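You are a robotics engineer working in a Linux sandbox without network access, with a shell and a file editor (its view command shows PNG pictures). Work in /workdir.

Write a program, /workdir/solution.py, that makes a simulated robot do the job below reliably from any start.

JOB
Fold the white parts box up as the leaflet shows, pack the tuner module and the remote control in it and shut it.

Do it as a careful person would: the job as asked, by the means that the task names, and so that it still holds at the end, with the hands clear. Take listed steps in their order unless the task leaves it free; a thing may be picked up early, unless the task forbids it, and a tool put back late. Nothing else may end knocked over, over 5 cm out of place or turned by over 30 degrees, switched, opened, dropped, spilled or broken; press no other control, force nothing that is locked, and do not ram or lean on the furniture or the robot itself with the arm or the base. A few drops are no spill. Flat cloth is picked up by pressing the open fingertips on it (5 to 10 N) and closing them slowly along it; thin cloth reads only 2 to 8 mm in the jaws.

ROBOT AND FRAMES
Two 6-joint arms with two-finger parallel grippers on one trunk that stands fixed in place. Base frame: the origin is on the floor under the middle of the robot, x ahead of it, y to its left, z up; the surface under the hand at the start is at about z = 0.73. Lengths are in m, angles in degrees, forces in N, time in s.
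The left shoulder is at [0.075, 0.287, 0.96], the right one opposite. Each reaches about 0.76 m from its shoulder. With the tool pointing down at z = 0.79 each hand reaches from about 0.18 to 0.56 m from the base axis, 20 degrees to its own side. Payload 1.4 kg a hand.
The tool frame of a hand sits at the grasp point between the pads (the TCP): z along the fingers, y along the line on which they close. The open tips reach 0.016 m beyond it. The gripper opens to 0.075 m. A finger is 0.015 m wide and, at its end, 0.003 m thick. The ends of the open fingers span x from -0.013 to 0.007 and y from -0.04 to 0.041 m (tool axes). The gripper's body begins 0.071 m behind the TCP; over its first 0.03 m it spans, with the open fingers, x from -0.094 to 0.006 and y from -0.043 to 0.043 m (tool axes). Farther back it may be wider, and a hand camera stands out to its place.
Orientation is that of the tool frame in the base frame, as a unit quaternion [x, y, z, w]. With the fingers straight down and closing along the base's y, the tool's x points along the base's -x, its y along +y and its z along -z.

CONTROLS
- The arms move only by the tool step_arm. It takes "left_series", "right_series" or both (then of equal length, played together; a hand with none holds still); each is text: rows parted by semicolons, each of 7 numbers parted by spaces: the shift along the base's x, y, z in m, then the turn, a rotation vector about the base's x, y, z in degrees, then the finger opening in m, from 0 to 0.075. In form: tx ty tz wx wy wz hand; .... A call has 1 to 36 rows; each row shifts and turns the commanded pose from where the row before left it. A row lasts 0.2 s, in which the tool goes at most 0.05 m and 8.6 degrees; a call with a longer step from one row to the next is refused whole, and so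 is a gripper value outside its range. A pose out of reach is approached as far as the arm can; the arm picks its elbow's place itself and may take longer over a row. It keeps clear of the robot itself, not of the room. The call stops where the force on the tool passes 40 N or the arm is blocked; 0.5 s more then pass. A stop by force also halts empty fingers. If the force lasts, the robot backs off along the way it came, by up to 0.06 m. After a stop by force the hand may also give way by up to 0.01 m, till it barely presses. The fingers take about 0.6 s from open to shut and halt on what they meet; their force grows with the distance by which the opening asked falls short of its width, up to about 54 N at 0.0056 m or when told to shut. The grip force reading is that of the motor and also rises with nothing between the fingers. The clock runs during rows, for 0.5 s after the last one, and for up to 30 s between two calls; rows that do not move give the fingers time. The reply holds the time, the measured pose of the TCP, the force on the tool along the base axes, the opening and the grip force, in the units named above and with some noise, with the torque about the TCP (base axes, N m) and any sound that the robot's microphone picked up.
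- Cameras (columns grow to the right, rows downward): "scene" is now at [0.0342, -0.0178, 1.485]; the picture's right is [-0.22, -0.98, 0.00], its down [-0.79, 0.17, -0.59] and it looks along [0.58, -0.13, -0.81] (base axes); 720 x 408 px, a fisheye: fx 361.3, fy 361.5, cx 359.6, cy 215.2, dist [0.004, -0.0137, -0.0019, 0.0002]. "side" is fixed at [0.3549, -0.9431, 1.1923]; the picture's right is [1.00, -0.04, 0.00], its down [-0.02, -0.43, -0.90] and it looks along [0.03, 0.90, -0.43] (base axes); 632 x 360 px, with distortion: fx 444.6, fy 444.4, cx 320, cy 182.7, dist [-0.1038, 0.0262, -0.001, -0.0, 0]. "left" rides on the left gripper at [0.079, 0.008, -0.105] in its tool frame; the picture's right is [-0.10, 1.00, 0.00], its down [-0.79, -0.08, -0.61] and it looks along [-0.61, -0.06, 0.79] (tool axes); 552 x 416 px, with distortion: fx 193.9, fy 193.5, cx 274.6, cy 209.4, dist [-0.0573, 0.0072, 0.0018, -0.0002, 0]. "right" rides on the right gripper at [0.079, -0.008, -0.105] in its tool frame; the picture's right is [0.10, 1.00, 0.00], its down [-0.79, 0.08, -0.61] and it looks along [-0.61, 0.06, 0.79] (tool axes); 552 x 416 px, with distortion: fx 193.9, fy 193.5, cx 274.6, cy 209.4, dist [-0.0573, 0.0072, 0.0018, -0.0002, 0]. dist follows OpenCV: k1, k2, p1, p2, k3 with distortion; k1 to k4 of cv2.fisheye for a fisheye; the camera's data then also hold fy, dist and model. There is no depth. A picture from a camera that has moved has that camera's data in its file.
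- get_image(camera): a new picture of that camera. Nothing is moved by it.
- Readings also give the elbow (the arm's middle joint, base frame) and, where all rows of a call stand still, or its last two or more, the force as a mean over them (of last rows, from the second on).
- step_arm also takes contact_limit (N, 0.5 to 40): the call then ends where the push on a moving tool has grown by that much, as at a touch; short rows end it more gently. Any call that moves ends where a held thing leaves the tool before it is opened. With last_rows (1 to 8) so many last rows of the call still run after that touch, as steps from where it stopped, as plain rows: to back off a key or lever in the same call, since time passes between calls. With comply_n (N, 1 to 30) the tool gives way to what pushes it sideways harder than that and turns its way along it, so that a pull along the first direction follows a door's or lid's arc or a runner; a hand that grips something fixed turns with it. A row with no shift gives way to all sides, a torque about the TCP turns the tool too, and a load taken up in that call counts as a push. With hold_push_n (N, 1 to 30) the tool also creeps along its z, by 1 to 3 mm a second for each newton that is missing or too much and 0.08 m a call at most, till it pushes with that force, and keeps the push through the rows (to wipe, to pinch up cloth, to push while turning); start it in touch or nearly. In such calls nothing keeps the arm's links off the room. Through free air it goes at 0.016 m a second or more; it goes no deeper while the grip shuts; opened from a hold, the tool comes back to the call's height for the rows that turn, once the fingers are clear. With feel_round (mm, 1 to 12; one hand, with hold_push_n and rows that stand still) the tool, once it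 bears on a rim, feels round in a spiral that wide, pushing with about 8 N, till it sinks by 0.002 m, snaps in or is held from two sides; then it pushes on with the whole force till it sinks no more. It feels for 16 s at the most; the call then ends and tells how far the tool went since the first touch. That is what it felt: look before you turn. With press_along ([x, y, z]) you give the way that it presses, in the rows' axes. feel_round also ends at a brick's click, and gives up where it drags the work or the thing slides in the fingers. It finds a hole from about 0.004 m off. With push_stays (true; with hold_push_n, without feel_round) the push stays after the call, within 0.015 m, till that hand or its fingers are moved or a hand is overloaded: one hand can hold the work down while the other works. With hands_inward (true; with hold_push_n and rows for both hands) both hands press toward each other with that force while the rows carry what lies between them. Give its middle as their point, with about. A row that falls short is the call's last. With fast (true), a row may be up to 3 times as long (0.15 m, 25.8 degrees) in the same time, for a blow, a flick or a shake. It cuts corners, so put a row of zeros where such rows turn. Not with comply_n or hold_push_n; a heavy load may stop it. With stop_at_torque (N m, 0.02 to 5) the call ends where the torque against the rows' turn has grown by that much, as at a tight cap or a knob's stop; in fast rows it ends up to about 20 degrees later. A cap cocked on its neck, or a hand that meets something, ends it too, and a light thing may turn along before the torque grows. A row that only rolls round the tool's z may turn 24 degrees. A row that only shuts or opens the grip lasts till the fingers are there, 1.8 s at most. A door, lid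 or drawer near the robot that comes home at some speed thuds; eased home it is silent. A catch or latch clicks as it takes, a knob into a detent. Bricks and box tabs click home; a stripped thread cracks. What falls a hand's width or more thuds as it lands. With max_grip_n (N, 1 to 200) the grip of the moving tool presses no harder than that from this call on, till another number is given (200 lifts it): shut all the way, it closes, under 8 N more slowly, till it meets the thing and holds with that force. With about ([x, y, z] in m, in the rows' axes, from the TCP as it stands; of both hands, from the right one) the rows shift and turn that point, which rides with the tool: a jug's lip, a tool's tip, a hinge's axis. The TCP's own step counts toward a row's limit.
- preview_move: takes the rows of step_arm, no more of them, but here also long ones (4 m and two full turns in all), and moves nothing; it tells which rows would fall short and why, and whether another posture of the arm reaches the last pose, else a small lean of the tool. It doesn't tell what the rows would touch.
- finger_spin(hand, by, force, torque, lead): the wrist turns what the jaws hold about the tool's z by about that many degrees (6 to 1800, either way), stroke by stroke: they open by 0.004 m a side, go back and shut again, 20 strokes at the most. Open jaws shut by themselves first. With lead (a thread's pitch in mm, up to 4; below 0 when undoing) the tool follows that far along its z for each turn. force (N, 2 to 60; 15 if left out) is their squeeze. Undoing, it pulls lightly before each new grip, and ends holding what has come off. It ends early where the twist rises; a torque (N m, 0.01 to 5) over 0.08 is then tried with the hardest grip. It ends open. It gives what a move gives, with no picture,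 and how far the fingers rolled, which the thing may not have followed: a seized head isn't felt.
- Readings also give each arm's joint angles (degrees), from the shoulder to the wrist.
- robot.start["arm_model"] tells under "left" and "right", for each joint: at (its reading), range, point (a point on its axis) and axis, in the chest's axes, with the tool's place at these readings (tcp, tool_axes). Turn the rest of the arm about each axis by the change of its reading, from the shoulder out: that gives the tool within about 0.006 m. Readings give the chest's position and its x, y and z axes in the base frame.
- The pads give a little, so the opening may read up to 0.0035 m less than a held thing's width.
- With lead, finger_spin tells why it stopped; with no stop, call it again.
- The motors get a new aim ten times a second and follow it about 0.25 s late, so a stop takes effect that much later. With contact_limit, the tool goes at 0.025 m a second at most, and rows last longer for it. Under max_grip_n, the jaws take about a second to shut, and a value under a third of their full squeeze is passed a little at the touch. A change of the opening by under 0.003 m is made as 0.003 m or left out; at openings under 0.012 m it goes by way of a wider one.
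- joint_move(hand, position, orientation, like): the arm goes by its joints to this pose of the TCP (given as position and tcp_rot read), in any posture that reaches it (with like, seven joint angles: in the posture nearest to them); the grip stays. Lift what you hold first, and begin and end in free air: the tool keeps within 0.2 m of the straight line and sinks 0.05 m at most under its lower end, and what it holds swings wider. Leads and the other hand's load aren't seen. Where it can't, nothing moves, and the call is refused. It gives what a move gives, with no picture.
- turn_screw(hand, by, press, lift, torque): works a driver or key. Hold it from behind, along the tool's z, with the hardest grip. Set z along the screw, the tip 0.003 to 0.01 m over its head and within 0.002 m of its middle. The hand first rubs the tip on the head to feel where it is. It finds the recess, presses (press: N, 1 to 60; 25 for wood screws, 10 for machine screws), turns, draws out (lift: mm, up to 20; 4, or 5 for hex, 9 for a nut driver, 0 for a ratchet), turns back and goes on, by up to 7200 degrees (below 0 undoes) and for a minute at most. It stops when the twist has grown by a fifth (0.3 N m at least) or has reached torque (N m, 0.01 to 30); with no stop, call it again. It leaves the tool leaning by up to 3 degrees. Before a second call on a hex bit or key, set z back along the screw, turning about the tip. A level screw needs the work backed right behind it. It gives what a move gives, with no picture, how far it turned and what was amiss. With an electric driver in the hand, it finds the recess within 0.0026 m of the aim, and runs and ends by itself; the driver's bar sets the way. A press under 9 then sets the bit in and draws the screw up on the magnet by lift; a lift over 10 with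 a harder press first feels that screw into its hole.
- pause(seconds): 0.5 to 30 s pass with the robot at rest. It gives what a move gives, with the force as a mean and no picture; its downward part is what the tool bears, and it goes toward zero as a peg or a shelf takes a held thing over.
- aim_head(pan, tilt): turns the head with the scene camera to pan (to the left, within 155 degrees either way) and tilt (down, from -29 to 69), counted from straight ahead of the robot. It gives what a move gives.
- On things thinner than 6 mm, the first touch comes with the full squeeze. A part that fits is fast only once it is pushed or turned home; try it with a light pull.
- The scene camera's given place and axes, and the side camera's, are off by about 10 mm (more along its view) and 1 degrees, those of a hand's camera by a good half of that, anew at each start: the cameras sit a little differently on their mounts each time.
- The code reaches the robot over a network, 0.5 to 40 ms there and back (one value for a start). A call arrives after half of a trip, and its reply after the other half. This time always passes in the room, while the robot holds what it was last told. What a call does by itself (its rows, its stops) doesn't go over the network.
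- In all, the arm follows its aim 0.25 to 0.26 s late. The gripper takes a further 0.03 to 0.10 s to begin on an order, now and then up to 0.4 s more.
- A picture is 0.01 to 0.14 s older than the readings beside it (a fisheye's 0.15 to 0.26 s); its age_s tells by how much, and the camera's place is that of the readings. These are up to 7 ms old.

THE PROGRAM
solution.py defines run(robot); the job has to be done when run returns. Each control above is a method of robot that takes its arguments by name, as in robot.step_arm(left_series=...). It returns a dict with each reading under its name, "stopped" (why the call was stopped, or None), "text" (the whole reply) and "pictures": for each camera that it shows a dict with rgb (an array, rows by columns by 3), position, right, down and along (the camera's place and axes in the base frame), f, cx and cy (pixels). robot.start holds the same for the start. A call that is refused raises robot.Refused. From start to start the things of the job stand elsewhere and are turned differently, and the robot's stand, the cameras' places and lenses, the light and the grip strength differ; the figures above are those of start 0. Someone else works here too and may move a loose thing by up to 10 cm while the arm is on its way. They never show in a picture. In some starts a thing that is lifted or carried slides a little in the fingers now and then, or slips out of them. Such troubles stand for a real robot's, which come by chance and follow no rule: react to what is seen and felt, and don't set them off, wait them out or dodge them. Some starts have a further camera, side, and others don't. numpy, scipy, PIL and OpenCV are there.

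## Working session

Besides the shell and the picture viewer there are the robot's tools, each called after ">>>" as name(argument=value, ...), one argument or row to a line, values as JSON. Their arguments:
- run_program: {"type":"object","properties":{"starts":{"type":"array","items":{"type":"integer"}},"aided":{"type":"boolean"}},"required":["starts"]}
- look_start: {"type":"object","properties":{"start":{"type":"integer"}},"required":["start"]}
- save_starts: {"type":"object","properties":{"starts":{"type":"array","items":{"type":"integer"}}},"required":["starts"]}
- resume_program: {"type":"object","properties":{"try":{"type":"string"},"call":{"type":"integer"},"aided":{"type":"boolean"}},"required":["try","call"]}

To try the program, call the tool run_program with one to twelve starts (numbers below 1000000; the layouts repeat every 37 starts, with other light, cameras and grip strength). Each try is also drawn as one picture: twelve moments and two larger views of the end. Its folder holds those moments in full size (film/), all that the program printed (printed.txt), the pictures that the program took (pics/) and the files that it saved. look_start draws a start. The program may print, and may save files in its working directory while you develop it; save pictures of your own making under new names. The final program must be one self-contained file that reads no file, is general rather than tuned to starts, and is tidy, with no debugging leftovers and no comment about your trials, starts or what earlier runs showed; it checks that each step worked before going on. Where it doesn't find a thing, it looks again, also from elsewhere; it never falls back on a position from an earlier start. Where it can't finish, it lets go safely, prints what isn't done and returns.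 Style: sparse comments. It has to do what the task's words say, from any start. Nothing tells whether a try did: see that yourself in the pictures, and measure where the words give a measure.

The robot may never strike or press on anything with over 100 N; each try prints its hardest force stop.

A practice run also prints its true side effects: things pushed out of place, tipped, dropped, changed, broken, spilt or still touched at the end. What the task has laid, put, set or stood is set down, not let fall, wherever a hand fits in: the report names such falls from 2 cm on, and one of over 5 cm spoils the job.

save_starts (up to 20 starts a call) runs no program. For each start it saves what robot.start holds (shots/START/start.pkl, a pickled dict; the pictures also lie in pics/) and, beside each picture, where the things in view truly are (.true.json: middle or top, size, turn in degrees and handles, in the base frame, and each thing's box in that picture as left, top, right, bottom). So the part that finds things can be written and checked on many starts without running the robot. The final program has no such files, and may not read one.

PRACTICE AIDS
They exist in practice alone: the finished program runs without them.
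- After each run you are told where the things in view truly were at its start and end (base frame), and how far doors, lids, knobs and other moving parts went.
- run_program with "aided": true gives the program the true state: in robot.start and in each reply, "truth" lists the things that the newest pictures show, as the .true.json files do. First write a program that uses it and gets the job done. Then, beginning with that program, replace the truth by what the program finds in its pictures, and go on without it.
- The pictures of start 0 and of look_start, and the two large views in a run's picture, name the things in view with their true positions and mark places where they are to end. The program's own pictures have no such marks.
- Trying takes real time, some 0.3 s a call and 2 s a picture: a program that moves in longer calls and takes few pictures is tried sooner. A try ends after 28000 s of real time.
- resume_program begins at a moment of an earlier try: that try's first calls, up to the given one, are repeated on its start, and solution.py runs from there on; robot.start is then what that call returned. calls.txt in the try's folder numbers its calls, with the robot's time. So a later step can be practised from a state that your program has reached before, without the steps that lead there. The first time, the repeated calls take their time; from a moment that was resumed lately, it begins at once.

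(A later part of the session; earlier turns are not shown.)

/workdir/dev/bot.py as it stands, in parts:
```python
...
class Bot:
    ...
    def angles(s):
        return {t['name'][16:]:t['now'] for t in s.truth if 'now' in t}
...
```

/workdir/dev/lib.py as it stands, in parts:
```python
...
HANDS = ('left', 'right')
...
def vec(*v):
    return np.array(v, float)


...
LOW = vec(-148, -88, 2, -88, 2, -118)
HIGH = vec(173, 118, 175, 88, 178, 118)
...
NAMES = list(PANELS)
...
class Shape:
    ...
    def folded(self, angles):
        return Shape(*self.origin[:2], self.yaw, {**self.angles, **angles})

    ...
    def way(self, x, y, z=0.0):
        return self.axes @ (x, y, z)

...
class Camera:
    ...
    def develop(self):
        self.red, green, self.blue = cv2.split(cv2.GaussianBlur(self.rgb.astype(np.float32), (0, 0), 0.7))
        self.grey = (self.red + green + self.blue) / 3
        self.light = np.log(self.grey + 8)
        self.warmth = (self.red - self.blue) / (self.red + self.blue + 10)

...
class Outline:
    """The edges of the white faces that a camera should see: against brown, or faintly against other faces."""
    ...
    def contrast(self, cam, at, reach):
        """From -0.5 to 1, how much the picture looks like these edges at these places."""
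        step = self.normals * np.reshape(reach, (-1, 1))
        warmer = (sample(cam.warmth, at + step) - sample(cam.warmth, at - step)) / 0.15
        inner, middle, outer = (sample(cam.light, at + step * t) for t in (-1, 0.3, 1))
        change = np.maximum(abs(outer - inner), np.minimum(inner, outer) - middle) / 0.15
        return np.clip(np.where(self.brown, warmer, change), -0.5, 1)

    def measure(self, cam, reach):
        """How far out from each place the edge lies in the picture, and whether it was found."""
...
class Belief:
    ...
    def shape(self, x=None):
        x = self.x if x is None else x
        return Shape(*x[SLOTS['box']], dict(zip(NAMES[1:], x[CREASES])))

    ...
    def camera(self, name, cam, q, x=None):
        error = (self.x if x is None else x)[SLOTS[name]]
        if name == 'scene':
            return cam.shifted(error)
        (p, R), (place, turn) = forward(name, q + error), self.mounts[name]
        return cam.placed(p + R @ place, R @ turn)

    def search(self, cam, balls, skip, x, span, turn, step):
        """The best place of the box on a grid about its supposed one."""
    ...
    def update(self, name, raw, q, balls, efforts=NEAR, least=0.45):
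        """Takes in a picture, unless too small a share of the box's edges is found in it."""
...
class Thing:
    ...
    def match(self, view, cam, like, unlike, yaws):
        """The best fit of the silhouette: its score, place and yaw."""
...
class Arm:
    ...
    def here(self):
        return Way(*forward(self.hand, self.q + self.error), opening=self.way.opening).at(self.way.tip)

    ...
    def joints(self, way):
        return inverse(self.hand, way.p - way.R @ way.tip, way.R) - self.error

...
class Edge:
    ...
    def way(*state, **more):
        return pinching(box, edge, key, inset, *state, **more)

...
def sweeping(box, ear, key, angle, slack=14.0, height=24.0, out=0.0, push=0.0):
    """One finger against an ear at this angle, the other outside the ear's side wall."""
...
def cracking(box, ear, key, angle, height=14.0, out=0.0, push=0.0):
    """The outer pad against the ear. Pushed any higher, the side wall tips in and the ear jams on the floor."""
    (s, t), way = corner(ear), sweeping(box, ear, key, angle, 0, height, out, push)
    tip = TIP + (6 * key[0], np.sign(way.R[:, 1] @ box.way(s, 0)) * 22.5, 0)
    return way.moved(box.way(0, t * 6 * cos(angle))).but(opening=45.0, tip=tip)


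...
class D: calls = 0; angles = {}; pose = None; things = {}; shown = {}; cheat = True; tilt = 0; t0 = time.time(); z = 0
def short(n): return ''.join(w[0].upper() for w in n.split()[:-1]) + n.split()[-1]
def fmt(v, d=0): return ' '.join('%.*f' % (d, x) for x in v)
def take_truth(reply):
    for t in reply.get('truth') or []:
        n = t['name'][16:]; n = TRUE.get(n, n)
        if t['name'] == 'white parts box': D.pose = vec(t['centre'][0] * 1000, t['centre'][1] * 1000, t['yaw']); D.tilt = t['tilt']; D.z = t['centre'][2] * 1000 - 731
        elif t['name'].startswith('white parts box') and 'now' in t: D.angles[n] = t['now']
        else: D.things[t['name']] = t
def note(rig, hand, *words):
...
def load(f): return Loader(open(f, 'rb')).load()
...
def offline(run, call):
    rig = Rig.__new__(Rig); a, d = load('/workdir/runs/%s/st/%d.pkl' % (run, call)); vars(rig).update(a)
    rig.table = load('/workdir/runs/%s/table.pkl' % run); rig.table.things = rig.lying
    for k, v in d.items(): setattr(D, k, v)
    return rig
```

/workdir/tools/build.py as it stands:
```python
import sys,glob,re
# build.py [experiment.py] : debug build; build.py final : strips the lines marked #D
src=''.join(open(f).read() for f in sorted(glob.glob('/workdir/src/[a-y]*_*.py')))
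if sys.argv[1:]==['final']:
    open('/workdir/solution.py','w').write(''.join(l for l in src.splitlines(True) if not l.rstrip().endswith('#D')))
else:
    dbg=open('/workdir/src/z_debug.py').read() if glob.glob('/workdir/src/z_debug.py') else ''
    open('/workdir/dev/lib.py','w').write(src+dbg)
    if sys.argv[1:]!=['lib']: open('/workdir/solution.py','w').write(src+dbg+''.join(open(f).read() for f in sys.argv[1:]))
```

```bash
cd /workdir; sed -n 40,70p src/e_plan.py; echo ====; grep -n "ear" runs/076_start140/log.txt | cut -c1-200 | head -60
```

```text
    def limit(self, *margins):
        self.margin = min(self.margin, *map(np.min, margins))

    @property
    def worth(self):
        return 3 * min(self.margin, 1) - self.cost


def best(options):
    """The margin of the best option, and the option."""
    option = max(options, key=lambda option: option.worth - 9 * (option.margin < 0))
    return option.margin, option


def best_pair(workers, holders):
    """The worth and margin of the best two options that keep the arms apart, and the two."""
    workers, holders = (sorted((o for o in options if o.margin > -1), key=lambda o: -o.worth)
                        for options in (workers, holders))
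    found = (-np.inf, -9, None, None)
    for a in workers:
        for b in holders:
            if min(a.worth - b.cost, b.worth - a.cost) > found[0]:
                margin = min(a.margin, b.margin, gap(a.room, b.room) / 25, 1)
                found = max(found, (3 * margin - a.cost - b.cost - 9 * (margin < 0), margin, a, b), key=lambda f: f[0])
    return found


def holding(box, key, push=0.0):
    """Shut fingers that press on a spot of the box."""
    spot, toward, tilt, camera = key
====
22:80 pressed | l tip 52 -0 25 err -4 -0 -2 F -3 -0 -14 g 0.0 | RBear -39 RFear -39 Rside 151
23:81 up | l tip 113 1 91 err -3 1 1 F 0 -0 0 g 0.0 | RBear -17 RFear -17 Rside 88
24:   83 VISION left True 0.70 8.6 -10.8 -1.5 {'RBear': '-8/-17', 'RFear': '-8/-17', 'Rside': '80/88'}
43:144 pressed | l tip -56 -47 21 err 0 -2 -6 F 4 -0 -13 g 0.0 | LBear -17 Lside 144 LFear -17
44:145 up | l tip -116 -45 86 err 4 -0 -4 F 1 -1 5 g 0.0 | LBear -4 Lside 85 LFear -4
47:151 == fold in the right front ear (left, 1, 15, 3, 0) (right, 0 50 3, -90, 10, -45) 1.00 at 415 81 162 |
50:159 cracked | l tip 56 -85 21 err -3 1 0 F -0 2 0 g 44.8 | RFear 71 Rside 79
51:161 swept | l tip 63 -52 23 err 5 3 -0 F -0 3 -2 g 53.2 | RFear 114
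52:162 top | l tip 76 -37 23 err -1 -4 -1 F -0 2 -2 g 27.2 | RFear 145 Rside 82
53:164 up | l tip 33 -94 82 err 2 -1 -3 F 0 1 -0 g 56.9 | RFear 86
55:168 == fold in the right back ear (right, -1, 41, 3, 0) (left, 0 -50 3, 50, 10, 90) 1.00 at 415 81 161 |
58:177 cracked | r tip 57 81 26 err -2 -5 5 F -0 -3 -3 g 45.0 | RBear 75 Rside 84
59:Trying again to fold in the right back ear: the right back ear jammed.
60:   188 VISION scene True 0.85 9.4 -16.5 -3.2 {'RBear': '-17/35'}
61:188 == fold in the right back ear (right, -1, 30, 12, 0) (left, 0 -50 3, 50, 10, 45) 0.54 at 414 80 162 | RBear 35 Rside 86 | box moved 3 0 1 tilt 0
62:   192 VISION left True 0.67 9.3 -16.5 -3.1 {'RBear': '-13/35'}
63:   196 VISION right True 0.67 9.5 -16.3 -3.1 {'RBear': '-13/35'}
64:Trying again to fold in the right back ear: the right back ear jammed.
65:   206 VISION scene True 0.86 9.4 -16.4 -3.1 {'RBear': '-13/35'}
66:206 == fold in the right back ear (right, -1, 41, 3, 0) (left, 0 -50 3, 50, 10, 90) 1.00 at 414 81 162 | Rside 89
67:   210 VISION left True 0.78 9.5 -16.4 -3.1 {'RBear': '-5/35'}
68:   214 VISION right True 0.76 9.5 -16.5 -3.1 {'RBear': '15/35'}
69:215 cracked | r tip 54 79 25 err -6 -7 4 F 0 -1 -1 g 45.0 | RBear 76
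70:217 swept | r tip 60 48 29 err 2 -7 6 F -0 -3 -4 g 52.9 | RBear 124 Rside 82 | box moved 4 0 3 tilt 0
71:218 top | r tip 84 31 22 err -4 4 -2 F 0 -3 -4 g 15.5 | RBear 166
72:220 up | r tip 31 95 84 err 0 1 -1 F 0 -0 -1 g 56.6 | RBear 99 Rside 80
76:226 == fold in the left front ear (left, 1, 15, 3, 20) (right, 0 50 3, -130, 10, 45) 0.87 at 420 79 164 |
79:235 cracked | l tip -58 -82 19 err 2 5 -2 F 1 1 1 g 45.0 | Lside 83 LFear 68 | box moved -4 -2 2 tilt 0
80:Trying again to fold in the left front ear: the left hand does not reach its aim.
81:   245 VISION scene True 0.75 10.1 -16.3 -3.4 {'LFear': '-3/32'}
82:245 == fold in the left front ear (left, 1, 0, 3, 0) (right, 0 150 3, -90, 10, 45) 0.96 at 415 79 167 | Lside 80 LFear 32
85:Trying again to fold in the left front ear: the left hand does not reach its aim.
87:262 == fold in the left front ear (left, 1, 15, 3, 0) (right, 0 100 3, -90, 10, 45) 0.86 at 415 79 167 |
90:271 swept | l tip -59 -51 21 err -1 5 -2 F -0 2 0 g 53.7 | LFear 114
91:272 top | l tip -76 -38 24 err 1 -5 0 F 0 2 -1 g 27.3 | Lside 83 LFear 143
92:274 up | l tip -29 -94 79 err 2 -1 -6 F 0 -1 2 g 56.9 | LFear 85
94:278 == fold in the left back ear (right, -1, 41, 3, 0) (left, 0 -100 3, 90, 10, 90) 1.00 at 415 79 167 |
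97:287 cracked | r tip -58 81 21 err 1 -5 0 F 1 -0 2 g 45.0 | LBear 72
98:289 swept | r tip -60 51 27 err -2 -4 4 F -0 -2 -1 g 53.6 | LBear 112 Lside 80
99:290 top | r tip -86 32 23 err 2 4 -1 F 0 -1 -1 g 15.8 | LBear 163 Lside 81
100:292 up | r tip -30 96 82 err 1 2 -3 F 0 -0 -1 g 56.9 | LBear 97
102:295 nudged | r tip -95 20 36 err 2 1 -6 F 3 -0 -0 g 40.1 | LBear 96 Lside 92 | box moved 0 0 0 tilt 2
112:322 == roll the front wall over the ears (left, 0, 1, 0) (right, 0 50 3, -130, 25, 0) 0.83 at 416 82 167 |
116:334 rolled | l tip 1 -49 28 err 1 4 7 F 0 1 -3 g 19.2 | RFear 90 front 89 top 96 inner 64 Lside 90 LFear 90
120:   339 >> ['heard: click, click'] 
237:586 tucked 87 | r tip 1 23 64 err 1 1 -6 F 0 -2 -4 g 0.0 | RBear 92 lid 91 flap 89 LBear 92
238:588 shut 91 | l tip 1 -39 59 err 1 -1 -2 F -0 -0 0 g 0.0 HOLD 5.7 | RBear 94 back 90 LBear 94
244:597 END {Rwing: 101.7, RBear: 93.6, RFear: 89.6, lid: 93.4, Rside: 89.6, flap: 86.6, back: 88.3, front: 89.6, top: 80.2, inner: 99.0, Lwing: 100.9, LBear: 93.6, Lside: 89.6, LFear: 89.6} real 3108
```

```bash
cd /workdir; cat /tmp/press.py; cat > /tmp/press2.py <<'E'
import sys,re,glob
sys.path.insert(0,'/workdir/dev')
from lib import *
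out=[]
for d in sorted(glob.glob('/workdir/runs/07[56]_start*')):
    run=d.split('/')[-1]; cur=None
    for l in open(d+'/log.txt'):
        m=re.match(r'(\d+) == crease the (\w+ side) \((.*?)\)',l)
        if m: cur=m
        elif '==' in l: cur=None
        m=re.match(r'(\d+) pressed \| (\w) tip (\S+) (\S+) (\S+).*\| (.*)',l)
        if m and cur:
            c=int(m[1]); name=cur[2]; hand={'l':'left','r':'right'}[m[2]]
            try: rig=offline(run,c-1)
            except Exception as e: print(e); continue
            b=rig.box; a=rig.arms[hand]; t=(a.here().p-b.origin)@b.axes; aim=(a.way.p-b.origin)@b.axes
            th=lambda x,z: np.degrees(np.arctan2(z-2.8,abs(x)-95.75))
            after=re.search(name[0].upper()+r'side (\d+)',m[6])[1]
            out.append((cur[3].split(', ')[2:],run[-3:],'before: true %.0f tip %.0f (%.0f %.0f) aim %.0f (%.0f %.0f) | after: true %s tip %.0f  q %s'%(D.angles[name],th(t[0],t[2]),abs(t[0]),t[2],th(aim[0],aim[2]),abs(aim[0]),aim[2],after,th(float(m[3]),float(m[5])),fmt(a.q))))
for o in sorted(out,key=lambda o:(o[0][1],o[2])): print(*o)
E
python tools/build.py lib; python /tmp/press2.py
```

```text
import glob,re,sys
rows=[]
for f in sorted(glob.glob('/workdir/runs/%s*/log.txt' % sys.argv[1])):
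    key=None; seen=set()
    L=open(f).read().split('\n')
    for i,l in enumerate(L):
        m=re.search(r'== crease the (\w+) side \((\w+), (.*?)\) \(', l)
        if m: key=m.groups()
        elif '==' in l: key=None
        if key and ' pressed ' in l:
            a=re.search(r'[RL]side (-?\d+)', l); e=re.search(r'[RL]Fear (-?\d+)', l)
            up=[x for x in L[i+1:i+4] if ' up ' in x]
            r=re.search(r'[RL]side (-?\d+)', up[0]) if up else None; e2=re.search(r'[RL]Fear (-?\d+)', up[0]) if up else None
            t=re.search(r'tip (\S+) (\S+) (\S+) err (\S+) (\S+) (\S+) F (\S+) (\S+) (\S+)', l).groups()
            s=1 if key[0]=='right' else -1
            rows.append((key[2], f.split('/')[-2][:3]+'_'+f.split('start')[-1][:2], 'again' if key[0] in seen else '', int(a[1]) if a else None, int(e[1]) if e else None, int(r[1]) if r else None, int(e2[1]) if e2 else None, 'x %d z %s' % (s*int(t[0]), t[2]), 'Fin %d Fz %s' % (-s*int(t[6]), t[8])))
            seen.add(key[0])
for r in sorted(rows, key=lambda r:(r[0].split(', ')[1:], r[3] or 0)): print(*r)
['-45', '-10', '-25'] 132 before: true 140 tip 148 (66 21) aim 148 (57 27) | after: true 142 tip 149  q 27 46 91 21 75 -15
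['-90', '-10', '-25'] 114 before: true 140 tip 149 (58 25) aim 148 (57 27) | after: true 145 tip 154  q 20 42 97 27 72 -73
['-45', '-10', '0'] 143 before: true 140 tip 150 (63 22) aim 148 (57 27) | after: true 144 tip 154  q 28 47 88 36 94 80
['90', '-10', '0'] 140 before: true 140 tip 151 (58 24) aim 148 (57 27) | after: true 144 tip 155  q 17 46 91 37 91 91
['45', '-10', '0'] 131 before: true 140 tip 151 (64 20) aim 148 (57 27) | after: true 144 tip 154  q 23 47 87 34 94 73
['45', '-10', '0'] 128 before: true 140 tip 152 (59 22) aim 148 (57 27) | after: true 146 tip 154  q 24 45 90 33 95 70
['-90', '-10', '0'] 133 before: true 141 tip 146 (66 22) aim 148 (57 27) | after: true 144 tip 149  q 52 60 63 63 80 -39
['-90', '-10', '0'] 114 before: true 141 tip 148 (63 23) aim 148 (57 27) | after: true 146 tip 152  q 53 60 63 63 79 -42
['90', '-10', '-25'] 136 before: true 141 tip 150 (70 18) aim 148 (57 27) | after: true 141 tip 149  q 21 32 127 25 64 102
['45', '-10', '-25'] 127 before: true 142 tip 152 (63 20) aim 148 (57 27) | after: true 146 tip 154  q 20 49 92 22 71 60
['45', '-10', '-25'] 139 before: true 144 tip 155 (56 22) aim 148 (57 27) | after: true 148 tip 157  q 13 48 93 23 70 56
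['90', '-10', '-25'] 114 before: true 16 tip -178 (19 -0) aim 148 (57 27) | after: true 16 tip -178  q 9 48 100 32 72 95
['-45', '5', '-25'] 119 before: true 119 tip 178 (88 3) aim 148 (57 27) | after: true 106 tip -135  q 28 56 76 26 88 34
['-90', '5', '0'] 127 before: true 141 tip 143 (62 28) aim 148 (57 27) | after: true 149 tip 150  q 53 47 87 42 93 -36
['-90', '5', '0'] 135 before: true 141 tip 144 (61 28) aim 148 (57 27) | after: true 149 tip 151  q 59 58 65 54 93 -34
['90', '5', '0'] 139 before: true 141 tip 144 (62 28) aim 148 (57 27) | after: true 148 tip 150  q 47 37 104 33 95 -46
['45', '5', '0'] 136 before: true 141 tip 145 (60 28) aim 148 (57 27) | after: true 146 tip 151  q 28 47 88 54 88 82
['45', '5', '0'] 135 before: true 141 tip 145 (61 27) aim 148 (57 27) | after: true 146 tip 150  q 21 48 85 52 88 86
['-45', '5', '0'] 141 before: true 141 tip 145 (61 27) aim 148 (57 27) | after: true 149 tip 153  q 52 65 52 58 94 -93
['-45', '5', '25'] 116 before: true 141 tip 151 (62 22) aim 148 (57 27) | after: true 148 tip 156  q 26 48 95 25 70 91
['-90', '5', '0'] 119 before: true 142 tip 143 (60 29) aim 148 (57 27) | after: true 150 tip 150  q 49 43 94 42 92 -42
['-90', '5', '0'] 116 before: true 142 tip 143 (61 29) aim 148 (57 27) | after: true 149 tip 151  q 56 50 81 48 95 -31
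['-90', '5', '0'] 120 before: true 142 tip 145 (56 30) aim 148 (57 27) | after: true 150 tip 153  q 11 28 122 26 87 69
['-90', '5', '0'] 128 before: true 142 tip 145 (60 28) aim 148 (57 27) | after: true 148 tip 150  q 28 27 123 24 91 101
['90', '5', '0'] 143 before: true 142 tip 145 (60 28) aim 148 (57 27) | after: true 149 tip 151  q 50 43 94 38 92 -62
['-90', '5', '0'] 132 before: true 142 tip 145 (61 27) aim 148 (57 27) | after: true 149 tip 152  q 49 48 85 43 92 -41
['90', '5', '25'] 130 before: true 142 tip 152 (64 19) aim 148 (57 27) | after: true 147 tip 157  q 28 54 75 30 79 -19
['90', '5', '-25'] 141 before: true 142 tip 155 (59 20) aim 148 (57 27) | after: true 146 tip 156  q 10 49 94 36 66 102
['-90', '5', '0'] 140 before: true 143 tip 145 (56 30) aim 148 (57 27) | after: true 151 tip 153  q 25 29 120 31 91 99
['-90', '5', '0'] 130 before: true 144 tip 146 (59 28) aim 148 (57 27) | after: true 159 tip 159  q 26 44 92 37 89 80
['90', '5', '0'] 120 before: true 144 tip 151 (56 25) aim 148 (57 27) | after: true 147 tip 154  q 8 46 89 50 88 98
['-90', '5', '-25'] 119 before: true 144 tip 153 (57 23) aim 148 (57 27) | after: true 155 tip 163  q 34 55 73 28 81 -7
['-45', '5', '0'] 131 before: true 145 tip 147 (59 26) aim 148 (57 27) | after: true 159 tip 161  q 47 44 94 39 91 -104
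['45', '5', '0'] 133 before: true 145 tip 148 (59 26) aim 148 (57 27) | after: true 148 tip 151  q 19 44 94 48 88 73
['-90', '5', '0'] 127 before: true 146 tip 147 (60 26) aim 148 (57 27) | after: true 151 tip 152  q 53 47 87 42 93 -37
['-90', '5', '0'] 127 before: true 148 tip 148 (59 26) aim 148 (57 27) | after: true 156 tip 155  q 53 47 87 41 93 -36
```

```bash
cd /workdir; cat > exp/e.py <<'E'
def run(robot):
    take_truth(robot.start)
    r = robot.start
    for k in range(15):
        print(k * 0.5, D.angles['right side'], D.angles['right front ear'], [fmt(vec(*r[h + '_position']) * 1000, 1) for h in HANDS])
        r = robot.pause(seconds=0.5); take_truth(r)
E
python tools/build.py exp/e.py; sed -n 50,58p runs/076_start130/calls.txt | cut -c1-120; sed -n 69,74p runs/076_start131/calls.txt | cut -c1-120
```

```text
50 78.8 s step_arm
51 81.4 s step_arm
52 82.1 s joint_move
53 82.1 s get_image
54 86.5 s step_arm
55 94.0 s pause
56 97.5 s step_arm
57 98.3 s joint_move
58 98.3 s get_image
69 128.7 s joint_move
70 128.8 s get_image
71 133.2 s step_arm
72 140.7 s pause
73 144.3 s step_arm
74 145.0 s joint_move
```

>>> resume_program(
  try="076_start130",
  call=54,
  aided=true,
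)

```text
start 130: the program ran to its end; ended at 102 s after 15 calls; force stops 0; side effects: parts box is still touched; parts box right side is still touched; picture: runs/077_start130/film.png
truly, at the start (base frame, m): white parts box middle [0.483, 0.033, 0.731], turned 141.0 degrees; tuner module middle [0.369, 0.255, 0.738], turned -8.0 degrees; white parts box inside top [0.482, 0.032, 0.733], turned 141.0 degrees; remote control middle [0.47, -0.301, 0.738], turned -79.0 degrees; white parts box right side middle [0.385, 0.112, 0.731], turned to -0.0 degrees (shut 90.0, open 0.0); white parts box right front ear middle [0.447, 0.188, 0.731], turned to -0.0 degrees (shut 90.0, open 0.0); white parts box right back ear middle [0.324, 0.036, 0.731], turned to 0.0 degrees (shut 90.0, open 0.0); white parts box right lid wing middle [0.269, -0.05, 0.731], turned to 0.0 degrees (shut 90.0, open 0.0); white parts box front wall middle [0.546, 0.112, 0.731], turned to -0.0 degrees (shut 90.0, open 0.0); white parts box wall top middle [0.566, 0.137, 0.731], turned to -0.0 degrees (shut 90.0, open 0.0); white parts box lid middle [0.359, -0.119, 0.731], turned to 0.0 degrees (shut 90.0, open 0.0); white parts box lid flap middle [0.302, -0.19, 0.731], turned to -0.0 degrees (shut 90.0, open 0.0); white parts box inner wall middle [0.587, 0.162, 0.731], turned to -0.0 degrees (shut 90.0, open 0.0); white parts box back wall middle [0.419, -0.045, 0.731], turned to -0.0 degrees (shut 90.0, open 0.0); white parts box left lid wing middle [0.446, -0.193, 0.731], turned to 0.0 degrees (shut 90.0, open 0.0); white parts box left side middle [0.58, -0.046, 0.731], turned to 0.0 degrees (shut 90.0, open 0.0)
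truly, at the end (base frame, m): white parts box middle [0.48, 0.035, 0.731], turned 141.0 degrees; tuner module middle [0.369, 0.255, 0.738], turned -8.0 degrees; white parts box inside top [0.479, 0.034, 0.733], turned 141.0 degrees; remote control middle [0.47, -0.301, 0.738], turned -79.0 degrees; white parts box right side middle [0.426, 0.079, 0.742], turned to 159.3 degrees (shut 90.0, open 0.0); white parts box back wall middle [0.417, -0.043, 0.731], turned to 0.1 degrees (shut 90.0, open 0.0); white parts box right front ear middle [0.467, 0.145, 0.768], turned to -72.6 degrees (shut 90.0, open 0.0); white parts box right back ear middle [0.37, 0.025, 0.768], turned to -72.5 degrees (shut 90.0, open 0.0); white parts box left back ear middle [0.517, -0.12, 0.732], turned to 0.1 degrees (shut 90.0, open 0.0); white parts box left side middle [0.578, -0.044, 0.732], turned to 0.1 degrees (shut 90.0, open 0.0); white parts box front wall middle [0.543, 0.114, 0.732], turned to 0.2 degrees (shut 90.0, open 0.0); white parts box wall top middle [0.564, 0.139, 0.732], turned to -0.0 degrees (shut 90.0, open 0.0); white parts box lid middle [0.357, -0.118, 0.732], turned to -0.1 degrees (shut 90.0, open 0.0); white parts box left lid wing middle [0.444, -0.192, 0.732], turned to 0.0 degrees (shut 90.0, open 0.0); white parts box left front ear middle [0.639, 0.033, 0.732], turned to -0.0 degrees (shut 90.0, open 0.0); white parts box inner wall middle [0.584, 0.164, 0.732], turned to -0.0 degrees (shut 90.0, open 0.0)
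truly, parts that move: white parts box right side turns from 90 (shut) to 0 (open) degrees: -0 at the start, -0 to 159.3 on the way, 159.3 at the end; white parts box right front ear turns from 90 (shut) to 0 (open) degrees: -0 at the start, -72.6 to -0 on the way, -72.6 at the end; white parts box right back ear turns from 90 (shut) to 0 (open) degrees: 0 at the start, -72.5 to 0.1 on the way, -72.5 at the end; white parts box right lid wing turns from 90 (shut) to 0 (open) degrees: 0 at the start, 0 to 0 on the way, 0 at the end; white parts box front wall turns from 90 (shut) to 0 (open) degrees: -0 at the start, -0 to 0.3 on the way, 0.2 at the end; white parts box wall top turns from 90 (shut) to 0 (open) degrees: -0 at the start, -0 to -0 on the way, -0 at the end; white parts box lid turns from 90 (shut) to 0 (open) degrees: 0 at the start, -0.1 to 0 on the way, -0.1 at the end; white parts box lid flap turns from 90 (shut) to 0 (open) degrees: -0 at the start, -0 to -0 on the way, 0 at the end
0.0 144.5 -19.8 ['431.6 68.0 773.8', '487.9 -37.0 747.1']
0.5 147.4 -28.3 ['431.9 67.3 772.2', '487.9 -37.0 747.1']
1.0 148.0 -31.0 ['432.1 67.2 771.8', '487.9 -37.0 747.1']
1.5 149.1 -35.5 ['432.8 66.8 771.1', '487.9 -37.0 747.1']
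2.0 151.2 -43.6 ['433.3 66.4 769.7', '487.9 -37.0 747.1']
2.5 155.0 -57.1 ['434.4 65.5 767.4', '487.9 -37.0 747.1']
3.0 158.7 -70.0 ['435.2 64.9 765.2', '487.9 -37.0 747.1']
3.5 158.8 -70.4 ['435.2 64.9 765.2', '487.9 -37.0 747.1']
4.0 158.9 -70.8 ['435.2 64.9 765.1', '487.9 -37.0 747.1']
4.5 158.9 -71.2 ['435.2 64.9 765.1', '487.9 -37.0 747.1']
5.0 159.0 -71.5 ['435.2 64.9 765.0', '487.9 -37.0 747.1']
5.5 159.0 -71.7 ['435.3 64.9 765.0', '487.9 -37.0 747.1']
6.0 159.1 -72.0 ['435.3 64.9 765.0', '487.9 -37.0 747.1']
6.5 159.2 -72.2 ['435.3 64.9 764.9', '487.8 -37.0 747.1']
7.0 159.2 -72.4 ['435.3 64.9 764.9', '487.8 -37.0 747.1']
```

```bash
cd /workdir; cat /tmp/q.py; cat > /tmp/j.py <<'E'
import sys
sys.path.insert(0,'/workdir/dev')
from lib import *
run,hand=sys.argv[1:3]
for c in map(int,sys.argv[3:]):
    try: rig=offline(run,c)
    except Exception as e: print(c,'none'); continue
    D.shown={}; rig.reply={'left_force':[0,0,20],'right_force':[0,0,20]}
    note(rig,hand,'state')
E
python /tmp/j.py 076_start140 right 177 178 179 180 197; python /tmp/j.py 076_start135 right 183 184 185 186; grep -n -B6 -A8 "force on the tool" runs/076_start135/log.txt | cut -c1-200 | head -40; python /tmp/j.py 076_start131 right 173;  python /tmp/j.py 076_start140 left 235 236 237
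```

```text
import sys; sys.path.insert(0,'/workdir/dev')
from lib import *
run=sys.argv[1]
for n in sys.argv[3:]:
    a,d=load('runs/%s/st/%s.pkl'%(run,n)); arm=a['arms'][sys.argv[2]]
    print(n,'q',arm.q,'cmd',inverse(arm.hand,*arm.command),'p',arm.pose[0], 'err', arm.error)
177 state | r tip 57 81 26 err -2 -5 5 F -0 -3 -3 g 45.0 | RBear 75 RFear 86 Rside 84 LBear -4 Lside 85 LFear -4
178 state | r tip 83 108 86 err -0 -1 1 F -0 -0 -0 g 45.0 | RBear 35 RFear 86 Rside 84 LBear -4 Lside 85 LFear -4
179 state | r tip 93 107 7 err 35 52 -16 F -6 -20 -24 g 54.6 | RBear 40 RFear 86 Rside 85 LBear -4 Lside 84 LFear -4
180 state | r tip 117 152 79 err 3 -0 -1 F -0 3 5 g 74.6 | RBear 35 RFear 86 Rside 86 LBear -4 Lside 84 LFear -4
197 state | r tip 91 116 7 err 32 30 -14 F -5 -7 -4 g 45.1 | RBear 57 RFear 86 Rside 89 LBear -4 Lside 84 LFear -4
183 state | r tip 56 81 23 err -3 -5 2 F -1 -2 -2 g 45.0 | RBear 74 Rside 86 RFear 87 LFear 85 Lside 87 LBear 98
184 state | r tip 85 109 86 err 2 1 1 F -0 0 0 g 45.0 | RBear 35 Rside 86 RFear 87 LFear 85 Lside 87 LBear 98
185 state | r tip 98 104 9 err 0 0 0 F 0 0 0 g 55.2 | RBear 37 Rside 86 RFear 87 LFear 85 Lside 87 LBear 98
186 state | r tip 117 154 76 err -1 -0 -2 F 1 4 8 g 75.0 | RBear 35 Rside 86 RFear 87 LFear 85 Lside 87 LBear 98
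36-165 cracked | l tip 56 -84 22 err -3 2 1 F -0 1 -0 g 44.7 | Rside 77 RFear 71
37-167 swept | l tip 64 -51 24 err 6 4 1 F 0 0 0 g 52.8 | RFear 116
38-168 top | l tip 76 -35 23 err -1 -3 -1 F -0 2 -2 g 27.0 | Rside 81 RFear 146
39-170 up | l tip 32 -94 83 err 1 -1 -2 F 1 -1 2 g 56.7 | RFear 87
40-174 == fold in the right back ear (right, -1, 41, 3, 0) (left, 0 -50 3, 50, 10, 90) 1.00 at 394 66 179 |
41-183 cracked | r tip 56 81 23 err -3 -5 2 F -1 -2 -2 g 45.0 | RBear 74 Rside 86
42:   185 >> ['stopped in row 16 (right hand): the force on the tool passed its limit at 40 N (the readings are from after the stop); the commanded pose is now the measured one'] ['2 -1 1', '1 0 1']
43:Trying again to fold in the right back ear: a move was cut short: stopped in row 16 (right hand): the force on the tool passed its limit at 40 N (the readings are from after the stop); the commande
44-   194 VISION scene True 0.86 0.3 -7.0 -1.6 {'RBear': '-13/35', 'Rside': '80/86'}
45-194 == fold in the right back ear (right, -1, 30, 12, 0) (left, 0 -50 3, 50, 10, 90) 1.00 at 395 66 179 | RBear 35 | box moved 4 1 1 tilt 0
46-   198 VISION left True 0.63 9.1 -4.5 -0.2 {'RBear': '-9/35'}
47-   202 VISION right True 0.71 6.5 -5.3 -0.6 {'RBear': '15/35'}
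48-203 cracked | r tip 55 82 23 err -4 -4 2 F 0 -1 -0 g 45.0 | RBear 81
49-205 swept | r tip 60 50 25 err 1 -6 2 F -0 -1 -2 g 53.4 | RBear 124
50-206 top | r tip 91 33 22 err -1 5 -2 F 2 1 4 g 15.6 | RBear 162 Rside 75
51-208 up | r tip 37 94 83 err 3 0 -2 F 1 1 1 g 57.3 | RBear 96
173 state | r tip 83 80 21 err 24 -7 -0 F -4 -1 -2 g 44.6 | RFear -39 Rside 81 RBear -19 LFear -5 Lside 84 LBear -5
235 state | l tip -58 -82 19 err 2 5 -2 F 1 1 1 g 45.0 | RBear 99 RFear 86 Rside 89 LBear -4 Lside 83 LFear 68
236 state | l tip -81 -108 85 err 3 0 -0 F 1 -1 4 g 44.9 | RBear 99 RFear 86 Rside 89 LBear -4 Lside 80 LFear 32
237 state | l tip -73 -129 163 err -11 -2 -6 F 0 -1 2 g 64.9 | RBear 99 RFear 86 Rside 89 LBear -4 Lside 80 LFear 32
```

```bash
cd /workdir; cat src/a_arm.py | sed -n 1,160p | grep -n -A28 "^def inverse"; grep -n "LOW\|HIGH\|STIFFNESS\|FRICTION" src/a_arm.py | head; cat > /tmp/k.py <<'E'
import sys
sys.path.insert(0,'/workdir/dev')
from lib import *
rig=offline('076_start140',236); b=rig.box; arm=rig.arms['left']; ear='left front ear'
print(LOW,HIGH)
for key in [(1,15,3,20),(1,0,3,0),(1,15,3,0)]:
    print(key)
    for n,w in [('ap',cracking(b,ear,key,0,85,-25)),('above',cracking(b,ear,key,0,85,20)),('low',cracking(b,ear,key,0,7,20)),('c60',cracking(b,ear,key,60)),('s85',sweeping(b,ear,key,0,0,85,10)),('s14',sweeping(b,ear,key,0,0,14,10)),('s90',sweeping(b,ear,key,90))]:
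        print('  ',n,arm.joints(w))
E
python /tmp/k.py; sed -n 76,92p runs/076_start140/log.txt | cut -c1-170
```

```text
97:def inverse(hand, p, R):
98-    """The joint angles for a pose, or for the outstretched arm where it is too far."""
99-    s = 1 if hand == 'right' else -1
100-    cross = p - R @ (44, 0, 166) - (60, -s * 300, 960)
101-    yaw = azimuth(cross)
102-    L = rot(-Z * yaw) @ R
103-    pitch = azimuth((L[2, 2], L[0, 2])) % 360
104-    out, up = np.hypot(*cross[:2]) - 20 - 74 * sin(pitch), cross[2] - 74 * cos(pitch)
105-    fore = np.hypot(245, 60)
106-    c = np.clip((out ** 2 + up ** 2 - 264 ** 2 - fore ** 2) / (2 * 264 * fore), -1, 0.997)
107-    bend = np.degrees(np.arccos(c))
108-    shoulder = azimuth((up, out)) - azimuth((264 + fore * c, fore * sin(bend)))
109-    elbow = bend + azimuth((245, 60))
110-    sway = np.degrees(np.arcsin(np.clip(-L[1, 2], -1, 1)))
111-    return vec(s * yaw, shoulder, elbow, pitch - shoulder - elbow, 90 + s * sway, s * azimuth((L[1, 1], L[1, 0])))
112-
113-
114-def jacobian(hand, q, tip=ZERO):
115-    points, axes, p, R = chain(hand, q)
116-    return np.c_[np.cross(axes, p + R @ tip - points), axes].T
117-
118-
119-def hand_shape():
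120-    """Balls that cover a gripper: place, radius, and which finger they ride on. The camera comes last."""
121-    balls = []
122-    for z, r, xs in ((11, 4, (2, -2)), (3, 5, (1, -7)), (-8, 7, (0, -10, -17)), (-22, 9, (-2, -16, -29)),
123-                     (-40, 11, (-4, -24, -44)), (-58, 13, (-7, -30, -55, -78))):
124-        balls += [(x, s * r * 0.8, z, r, s) for x in xs for s in (1, -1)]
125-    balls += [(x, y, -76, 14, 0) for x in (-8, -44, -80) for y in (-32, 0, 32)]
68:LOW = vec(-148, -88, 2, -88, 2, -118)
69:HIGH = vec(173, 118, 175, 88, 178, 118)
70:STIFFNESS = np.radians(vec(80, 80, 80, 10, 10, 10)) * 1000
71:FRICTION = vec(0.27, 0.78, 0.5, 0.33, 0.43, 0.42)
[-148.  -88.    2.  -88.    2. -118.] [173. 118. 175.  88. 178. 118.]
(1, 15, 3, 20)
   ap [ 2.4 51.2 69.5 70.2 75.9 98.7]
   above [ 3.4 65.3 42.7 82.7 75.8 99.8]
   low [ 3.4 70.8 49.8 70.1 75.8 99.8]
   c60 [  5.   54.5  80.9  54.9  75.7 101.4]
   s85 [ 3.3 77.8 18.6 94.2 75.8 99.7]
   s14 [ 3.3 78.2 34.  78.5 75.8 99.7]
   s90 [  6.5  63.9  61.3  64.7  75.5 102.9]
(1, 0, 3, 0)
   ap [ 7.  52.1 64.1 71.8 90.4 83.6]
   above [ 7.5 70.  29.7 88.2 90.4 84.2]
   low [ 7.5 72.5 42.6 72.9 90.4 84.2]
   c60 [ 9.6 54.7 76.3 57.  90.3 86.3]
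   s85 [ 8.4 76.1 18.6 93.4 90.3 85.1]
   s14 [ 8.4 83.7 18.6 85.7 90.3 85.1]
   s90 [12.7 66.3 51.7 70.  90.1 89.4]
(1, 15, 3, 0)
   ap [ 1.5 56.2 61.  73.9 76.  77.9]
   above [ 2.6 77.8 18.6 94.5 75.9 78.9]
   low [ 2.6 79.1 33.6 78.1 75.9 78.9]
   c60 [ 4.  58.6 73.6 58.3 75.8 80.4]
   s85 [ 3.6 78.3 18.6 93.7 75.8 79.9]
   s14 [ 3.6 85.9 18.6 86.1 75.8 79.9]
   s90 [ 7.5 69.3 50.1 70.1 75.5 84. ]
226 == fold in the left front ear (left, 1, 15, 3, 20) (right, 0 50 3, -130, 10, 45) 0.87 at 420 79 164 |
   230 VISION right True 0.83 11.5 -16.4 -2.8 {}
   234 VISION left True 0.79 11.1 -16.2 -2.8 {}
235 cracked | l tip -58 -82 19 err 2 5 -2 F 1 1 1 g 45.0 | Lside 83 LFear 68 | box moved -4 -2 2 tilt 0
Trying again to fold in the left front ear: the left hand does not reach its aim.
   245 VISION scene True 0.75 10.1 -16.3 -3.4 {'LFear': '-3/32'}
245 == fold in the left front ear (left, 1, 0, 3, 0) (right, 0 150 3, -90, 10, 45) 0.96 at 415 79 167 | Lside 80 LFear 32
   249 VISION right True 0.86 10.1 -16.1 -3.3 {}
   253 VISION left True 0.78 10.1 -16.1 -3.3 {}
Trying again to fold in the left front ear: the left hand does not reach its aim.
   262 VISION scene True 0.86 9.8 -16.1 -3.3 {}
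262 == fold in the left front ear (left, 1, 15, 3, 0) (right, 0 100 3, -90, 10, 45) 0.86 at 415 79 167 |
   266 VISION right True 0.83 9.8 -16.1 -3.2 {}
   270 VISION left True 0.79 9.7 -16.1 -3.2 {}
271 swept | l tip -59 -51 21 err -1 5 -2 F -0 2 0 g 53.7 | LFear 114
272 top | l tip -76 -38 24 err 1 -5 0 F 0 2 -1 g 27.3 | Lside 83 LFear 143
274 up | l tip -29 -94 79 err 2 -1 -6 F 0 -1 2 g 56.9 | LFear 85
```

```bash
cd /workdir; nproc; cat > /tmp/ev.py <<'E'
import sys,re,glob,os
sys.path.insert(0,'/workdir/dev')
from lib import *
def evidence(belief,name,raw,q,balls,ear,angle=None):
    cam=belief.camera(name,raw,q); shape=belief.shape()
    if angle is not None: shape=shape.folded({ear:angle})
    e=Outline(cam,shape,balls,belief.table); off,found=e.measure(cam,2); own=e.panel==NAMES.index(ear)
    return e.weight[own].sum(), e.weight[own&found&(abs(off)<1.2)].sum(), ((e.contrast(cam,e.at,np.clip(1.6/e.pixel,1.5,3))-0.4)*e.weight)[own].sum()
for d in sorted(glob.glob('/workdir/runs/07[56]_start*')):
    run=d.split('/')[-1]; cur=None
    for l in open(d+'/log.txt'):
        m=re.match(r'(\d+) == fold in the (.*? ear) \((.*?)\)',l)
        if m: cur=m
        elif '==' in l: cur=None
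        m=re.match(r'(\d+) up \| (\w)',l)
        if m and cur:
            hand={'l':'left','r':'right'}[m[2]]; f=d+'/p_%03d_%s.pkl'%(int(m[1])+2,hand)
            if not os.path.exists(f): continue
            P=load(f); P['cam'].develop(); b=P['belief']; ear=cur[2]
            ok=b.update(hand,P['cam'],P['q'][hand],P['balls'],least=0.42)
            a=b.shape().angles[ear]
            print(run[-3:],int(m[1])+2,short(ear),cur[3],ok,'bel %.0f true %.0f'%(a,P['angles'][ear]),'w %.1f good %.1f score %.1f'%evidence(b,hand,P['cam'],P['q'][hand],P['balls'],ear),'| at true w %.1f good %.1f score %.1f'%evidence(b,hand,P['cam'],P['q'][hand],P['balls'],ear,P['angles'][ear]),flush=True)
E
OMP_NUM_THREADS=1 python /tmp/ev.py
```

```text
2
114 261 LFear left, 1, 30, 3, 0 True bel 87 true 87 w 13.8 good 10.7 score -0.9 | at true w 13.8 good 9.7 score -0.5
114 279 LBear right, -1, 41, 3, 0 True bel 99 true 98 w 21.2 good 18.2 score 10.3 | at true w 21.2 good 18.2 score 10.2
114 299 RFear left, -1, 41, 3, 0 True bel 86 true 86 w 25.2 good 20.8 score 8.7 | at true w 25.2 good 20.8 score 8.7
114 317 RBear right, -1, 41, 3, 0 True bel 97 true 96 w 21.2 good 18.8 score 8.9 | at true w 21.2 good 18.8 score 8.8
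116 171 LFear left, 1, 15, 3, 0 True bel 84 true 84 w 11.0 good 11.0 score 2.8 | at true w 11.0 good 11.0 score 2.0
116 189 LBear right, -1, 41, 3, 0 True bel 99 true 99 w 21.8 good 17.0 score 8.6 | at true w 21.8 good 17.0 score 8.6
116 209 RFear left, -1, 41, 3, 0 True bel 85 true 87 w 24.4 good 20.0 score 10.0 | at true w 24.4 good 21.2 score 10.2
116 227 RBear right, -1, 41, 3, 0 True bel 97 true 97 w 20.8 good 17.2 score 8.8 | at true w 20.8 good 17.2 score 8.8
119 153 LFear left, -1, 41, 3, 0 True bel 89 true 87 w 24.8 good 15.0 score 6.8 | at true w 24.8 good 13.8 score 7.0
119 171 LBear right, 1, 15, 3, 0 True bel 102 true 97 w 0.0 good 0.0 score 0.0 | at true w 0.0 good 0.0 score 0.0
119 191 RFear left, -1, 30, 12, 0 True bel 99 true 88 w 22.1 good 10.1 score 4.6 | at true w 22.1 good 4.2 score 0.4
119 209 RBear right, -1, 41, 3, 0 True bel 99 true 98 w 21.2 good 15.8 score 7.2 | at true w 21.2 good 15.8 score 7.2
120 231 RFear left, 1, 15, 3, 0 True bel 85 true 86 w 11.0 good 11.0 score 4.3 | at true w 11.0 good 11.0 score 5.6
120 249 RBear right, -1, 41, 3, 0 True bel 97 true 96 w 18.0 good 13.8 score 6.6 | at true w 18.0 good 13.8 score 6.7
120 269 LFear left, 1, 15, 3, 0 True bel 85 true 86 w 17.0 good 15.8 score 7.3 | at true w 16.4 good 14.0 score 8.2
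120 287 LBear right, -1, 41, 3, 0 True bel 100 true 100 w 20.6 good 19.4 score 9.8 | at true w 20.6 good 20.0 score 9.7
127 223 RFear left, -1, 41, 3, 0 True bel 81 true 85 w 21.6 good 18.0 score 12.2 | at true w 22.0 good 18.6 score 11.4
127 241 RBear right, -1, 41, 3, 0 True bel -29 true -27 w 10.2 good 9.6 score 5.9 | at true w 10.2 good 8.4 score 5.8
127 249 RBear right, -1, 41, 3, 0 True bel 98 true 97 w 18.0 good 12.0 score 2.8 | at true w 18.0 good 10.8 score 2.7
127 269 LFear left, 1, 15, 3, 0 True bel 86 true 86 w 11.0 good 11.0 score 2.1 | at true w 11.0 good 11.0 score 3.0
127 287 LBear right, -1, 41, 3, 0 True bel 101 true 100 w 21.2 good 17.6 score 8.4 | at true w 21.2 good 17.6 score 8.4
128 143 RFear left, -1, 41, 3, 0 True bel 93 true 86 w 24.2 good 20.2 score 8.4 | at true w 24.2 good 16.0 score 8.7
128 161 RBear right, -1, 41, 3, 0 True bel 97 true 97 w 21.2 good 17.6 score 8.4 | at true w 21.2 good 17.6 score 8.5
128 181 LFear left, 1, 15, 3, 0 True bel 85 true 86 w 11.0 good 11.0 score 2.6 | at true w 11.0 good 11.0 score 2.9
128 199 LBear right, -1, 41, 3, 0 True bel 103 true 102 w 20.6 good 17.6 score 9.1 | at true w 20.6 good 17.6 score 9.2
130 134 RFear left, 1, 15, 3, 0 True bel 85 true 86 w 11.0 good 11.0 score 1.4 | at true w 10.0 good 10.0 score 4.8
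130 152 RBear right, -1, 41, 3, 0 True bel -84 true -83 w 28.0 good 28.0 score 15.4 | at true w 28.0 good 28.0 score 15.5
130 160 RBear right, -1, 41, 3, 0 False bel 97 true -83 w 21.2 good 0.6 score -5.5 | at true w 28.0 good 0.0 score -11.8
130 186 RBear right, -1, 30, 12, 0 True bel -84 true -84 w 26.0 good 25.0 score 14.5 | at true w 26.0 good 25.0 score 14.5
130 194 RBear right, -1, 30, 12, 0 True bel -84 true -84 w 25.0 good 25.0 score 14.7 | at true w 25.0 good 25.0 score 14.7
130 202 RBear right, -1, 30, 12, 0 True bel -84 true -84 w 26.0 good 25.0 score 14.9 | at true w 26.0 good 26.0 score 15.0
130 210 RBear right, -1, 30, 12, 0 True bel -84 true -84 w 25.0 good 25.0 score 14.8 | at true w 25.0 good 25.0 score 14.8
131 162 RFear left, -1, 41, 3, 0 True bel 79 true -39 w 21.6 good 8.4 score 2.1 | at true w 10.2 good 7.2 score 5.7
131 198 RBear right, 1, 15, 3, 0 True bel 98 true 96 w 0.0 good 0.0 score 0.0 | at true w 0.0 good 0.0 score 0.0
131 219 LFear left, -1, 41, 3, 0 True bel 88 true 86 w 24.8 good 19.4 score 11.4 | at true w 24.8 good 18.8 score 11.0
131 246 LBear right, -1, 41, 3, 0 True bel 103 true 103 w 21.2 good 18.8 score 10.3 | at true w 21.2 good 18.8 score 10.3
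132 151 RFear left, -1, 41, 3, 0 True bel 88 true 86 w 24.8 good 21.4 score 10.3 | at true w 24.8 good 20.8 score 10.0
132 169 RBear right, -1, 41, 3, 0 True bel 99 true 98 w 21.2 good 17.0 score 9.4 | at true w 21.2 good 16.4 score 9.1
132 189 LFear left, -1, 41, 3, 0 True bel 88 true 86 w 24.8 good 14.8 score 7.7 | at true w 24.8 good 14.8 score 8.1
132 207 LBear right, 1, 30, 12, 0 True bel 97 true 97 w 21.7 good 20.7 score 9.4 | at true w 21.7 good 20.7 score 9.4
133 171 LFear left, 1, 15, 3, 0 True bel 92 true 86 w 0.0 good 0.0 score 0.0 | at true w 0.0 good 0.0 score 0.0
133 189 LBear right, -1, 41, 3, 0 True bel 98 true 98 w 21.2 good 17.0 score 9.1 | at true w 21.2 good 17.0 score 9.1
133 209 RFear left, -1, 41, 3, 0 True bel 89 true 87 w 25.2 good 22.0 score 8.9 | at true w 25.2 good 17.2 score 8.7
133 227 RBear right, -1, 41, 3, 0 True bel 98 true 97 w 21.2 good 17.0 score 8.9 | at true w 21.2 good 17.6 score 8.9
135 134 LFear left, 1, 15, 3, 0 True bel 85 true 86 w 11.0 good 11.0 score 2.8 | at true w 11.0 good 11.0 score 3.7
135 152 LBear right, -1, 41, 3, 0 True bel 99 true 98 w 21.2 good 16.4 score 9.2 | at true w 21.2 good 16.4 score 9.0
135 172 RFear left, 1, 30, 3, 0 True bel 87 true 87 w 12.0 good 9.0 score -1.3 | at true w 12.0 good 9.0 score -1.1
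135 210 RBear right, -1, 30, 12, 0 True bel 97 true 96 w 20.2 good 16.6 score 8.4 | at true w 20.2 good 16.6 score 8.4
136 158 RFear right, 1, 15, 3, 0 True bel 86 true 85 w 14.6 good 11.4 score 0.8 | at true w 15.8 good 12.6 score -0.5
136 176 RBear left, -1, 41, 3, 0 True bel 100 true 100 w 21.2 good 20.6 score 10.6 | at true w 21.2 good 20.6 score 10.6
136 196 LFear right, 1, 15, 3, 0 True bel 86 true 87 w 14.6 good 12.4 score 2.3 | at true w 11.0 good 9.0 score 3.2
136 222 LBear left, -1, 41, 3, 0 True bel 97 true 96 w 21.2 good 19.2 score 6.7 | at true w 21.2 good 19.2 score 6.7
139 154 RFear right, -1, 41, 3, 0 True bel 87 true 86 w 25.2 good 21.0 score 11.4 | at true w 25.2 good 20.4 score 11.1
139 172 RBear left, 1, 15, 3, 0 True bel 100 true 97 w 0.0 good 0.0 score 0.0 | at true w 0.0 good 0.0 score 0.0
139 192 LFear right, -1, 41, 3, 0 True bel 86 true 86 w 24.2 good 17.8 score 10.8 | at true w 24.2 good 17.2 score 10.5
139 210 LBear left, 1, 30, 3, 0 True bel 98 true 97 w 17.0 good 14.8 score 2.5 | at true w 17.0 good 13.8 score 3.8
140 166 RFear left, 1, 15, 3, 0 True bel 85 true 86 w 11.0 good 11.0 score 3.3 | at true w 11.0 good 11.0 score 5.8
140 222 RBear right, -1, 41, 3, 0 True bel 100 true 99 w 21.2 good 16.4 score 9.6 | at true w 21.2 good 16.4 score 9.5
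140 276 LFear left, 1, 15, 3, 0 True bel 85 true 85 w 12.8 good 12.2 score 5.0 | at true w 11.0 good 11.0 score 5.8
140 294 LBear right, -1, 41, 3, 0 True bel 98 true 97 w 21.2 good 18.8 score 8.9 | at true w 21.2 good 17.6 score 8.8
141 141 RFear left, 1, 30, 3, 0 True bel 89 true 89 w 12.8 good 10.1 score 1.4 | at true w 12.8 good 10.1 score 1.1
141 159 RBear right, -1, 41, 3, 0 True bel 96 true 95 w 18.0 good 11.4 score 2.9 | at true w 18.0 good 11.4 score 2.9
141 179 LFear left, 1, 15, 3, 0 True bel 86 true 86 w 11.0 good 10.0 score 2.8 | at true w 11.0 good 10.0 score 4.3
141 197 LBear right, -1, 41, 3, 0 True bel 103 true 102 w 21.2 good 16.4 score 9.5 | at true w 21.8 good 17.0 score 9.5
143 178 RFear left, -1, 41, 3, 0 True bel 83 true 85 w 21.0 good 18.0 score 12.3 | at true w 21.0 good 17.4 score 12.3
143 196 RBear right, -1, 41, 3, 0 True bel 97 true 96 w 18.0 good 10.8 score 4.7 | at true w 18.0 good 11.4 score 4.7
143 216 LFear left, 1, 30, 12, 0 True bel 87 true 88 w 21.0 good 16.5 score 1.4 | at true w 21.6 good 18.1 score -0.7
143 234 LBear right, -1, 41, 3, 0 True bel 103 true 102 w 21.2 good 19.4 score 9.9 | at true w 21.2 good 18.2 score 9.8
```

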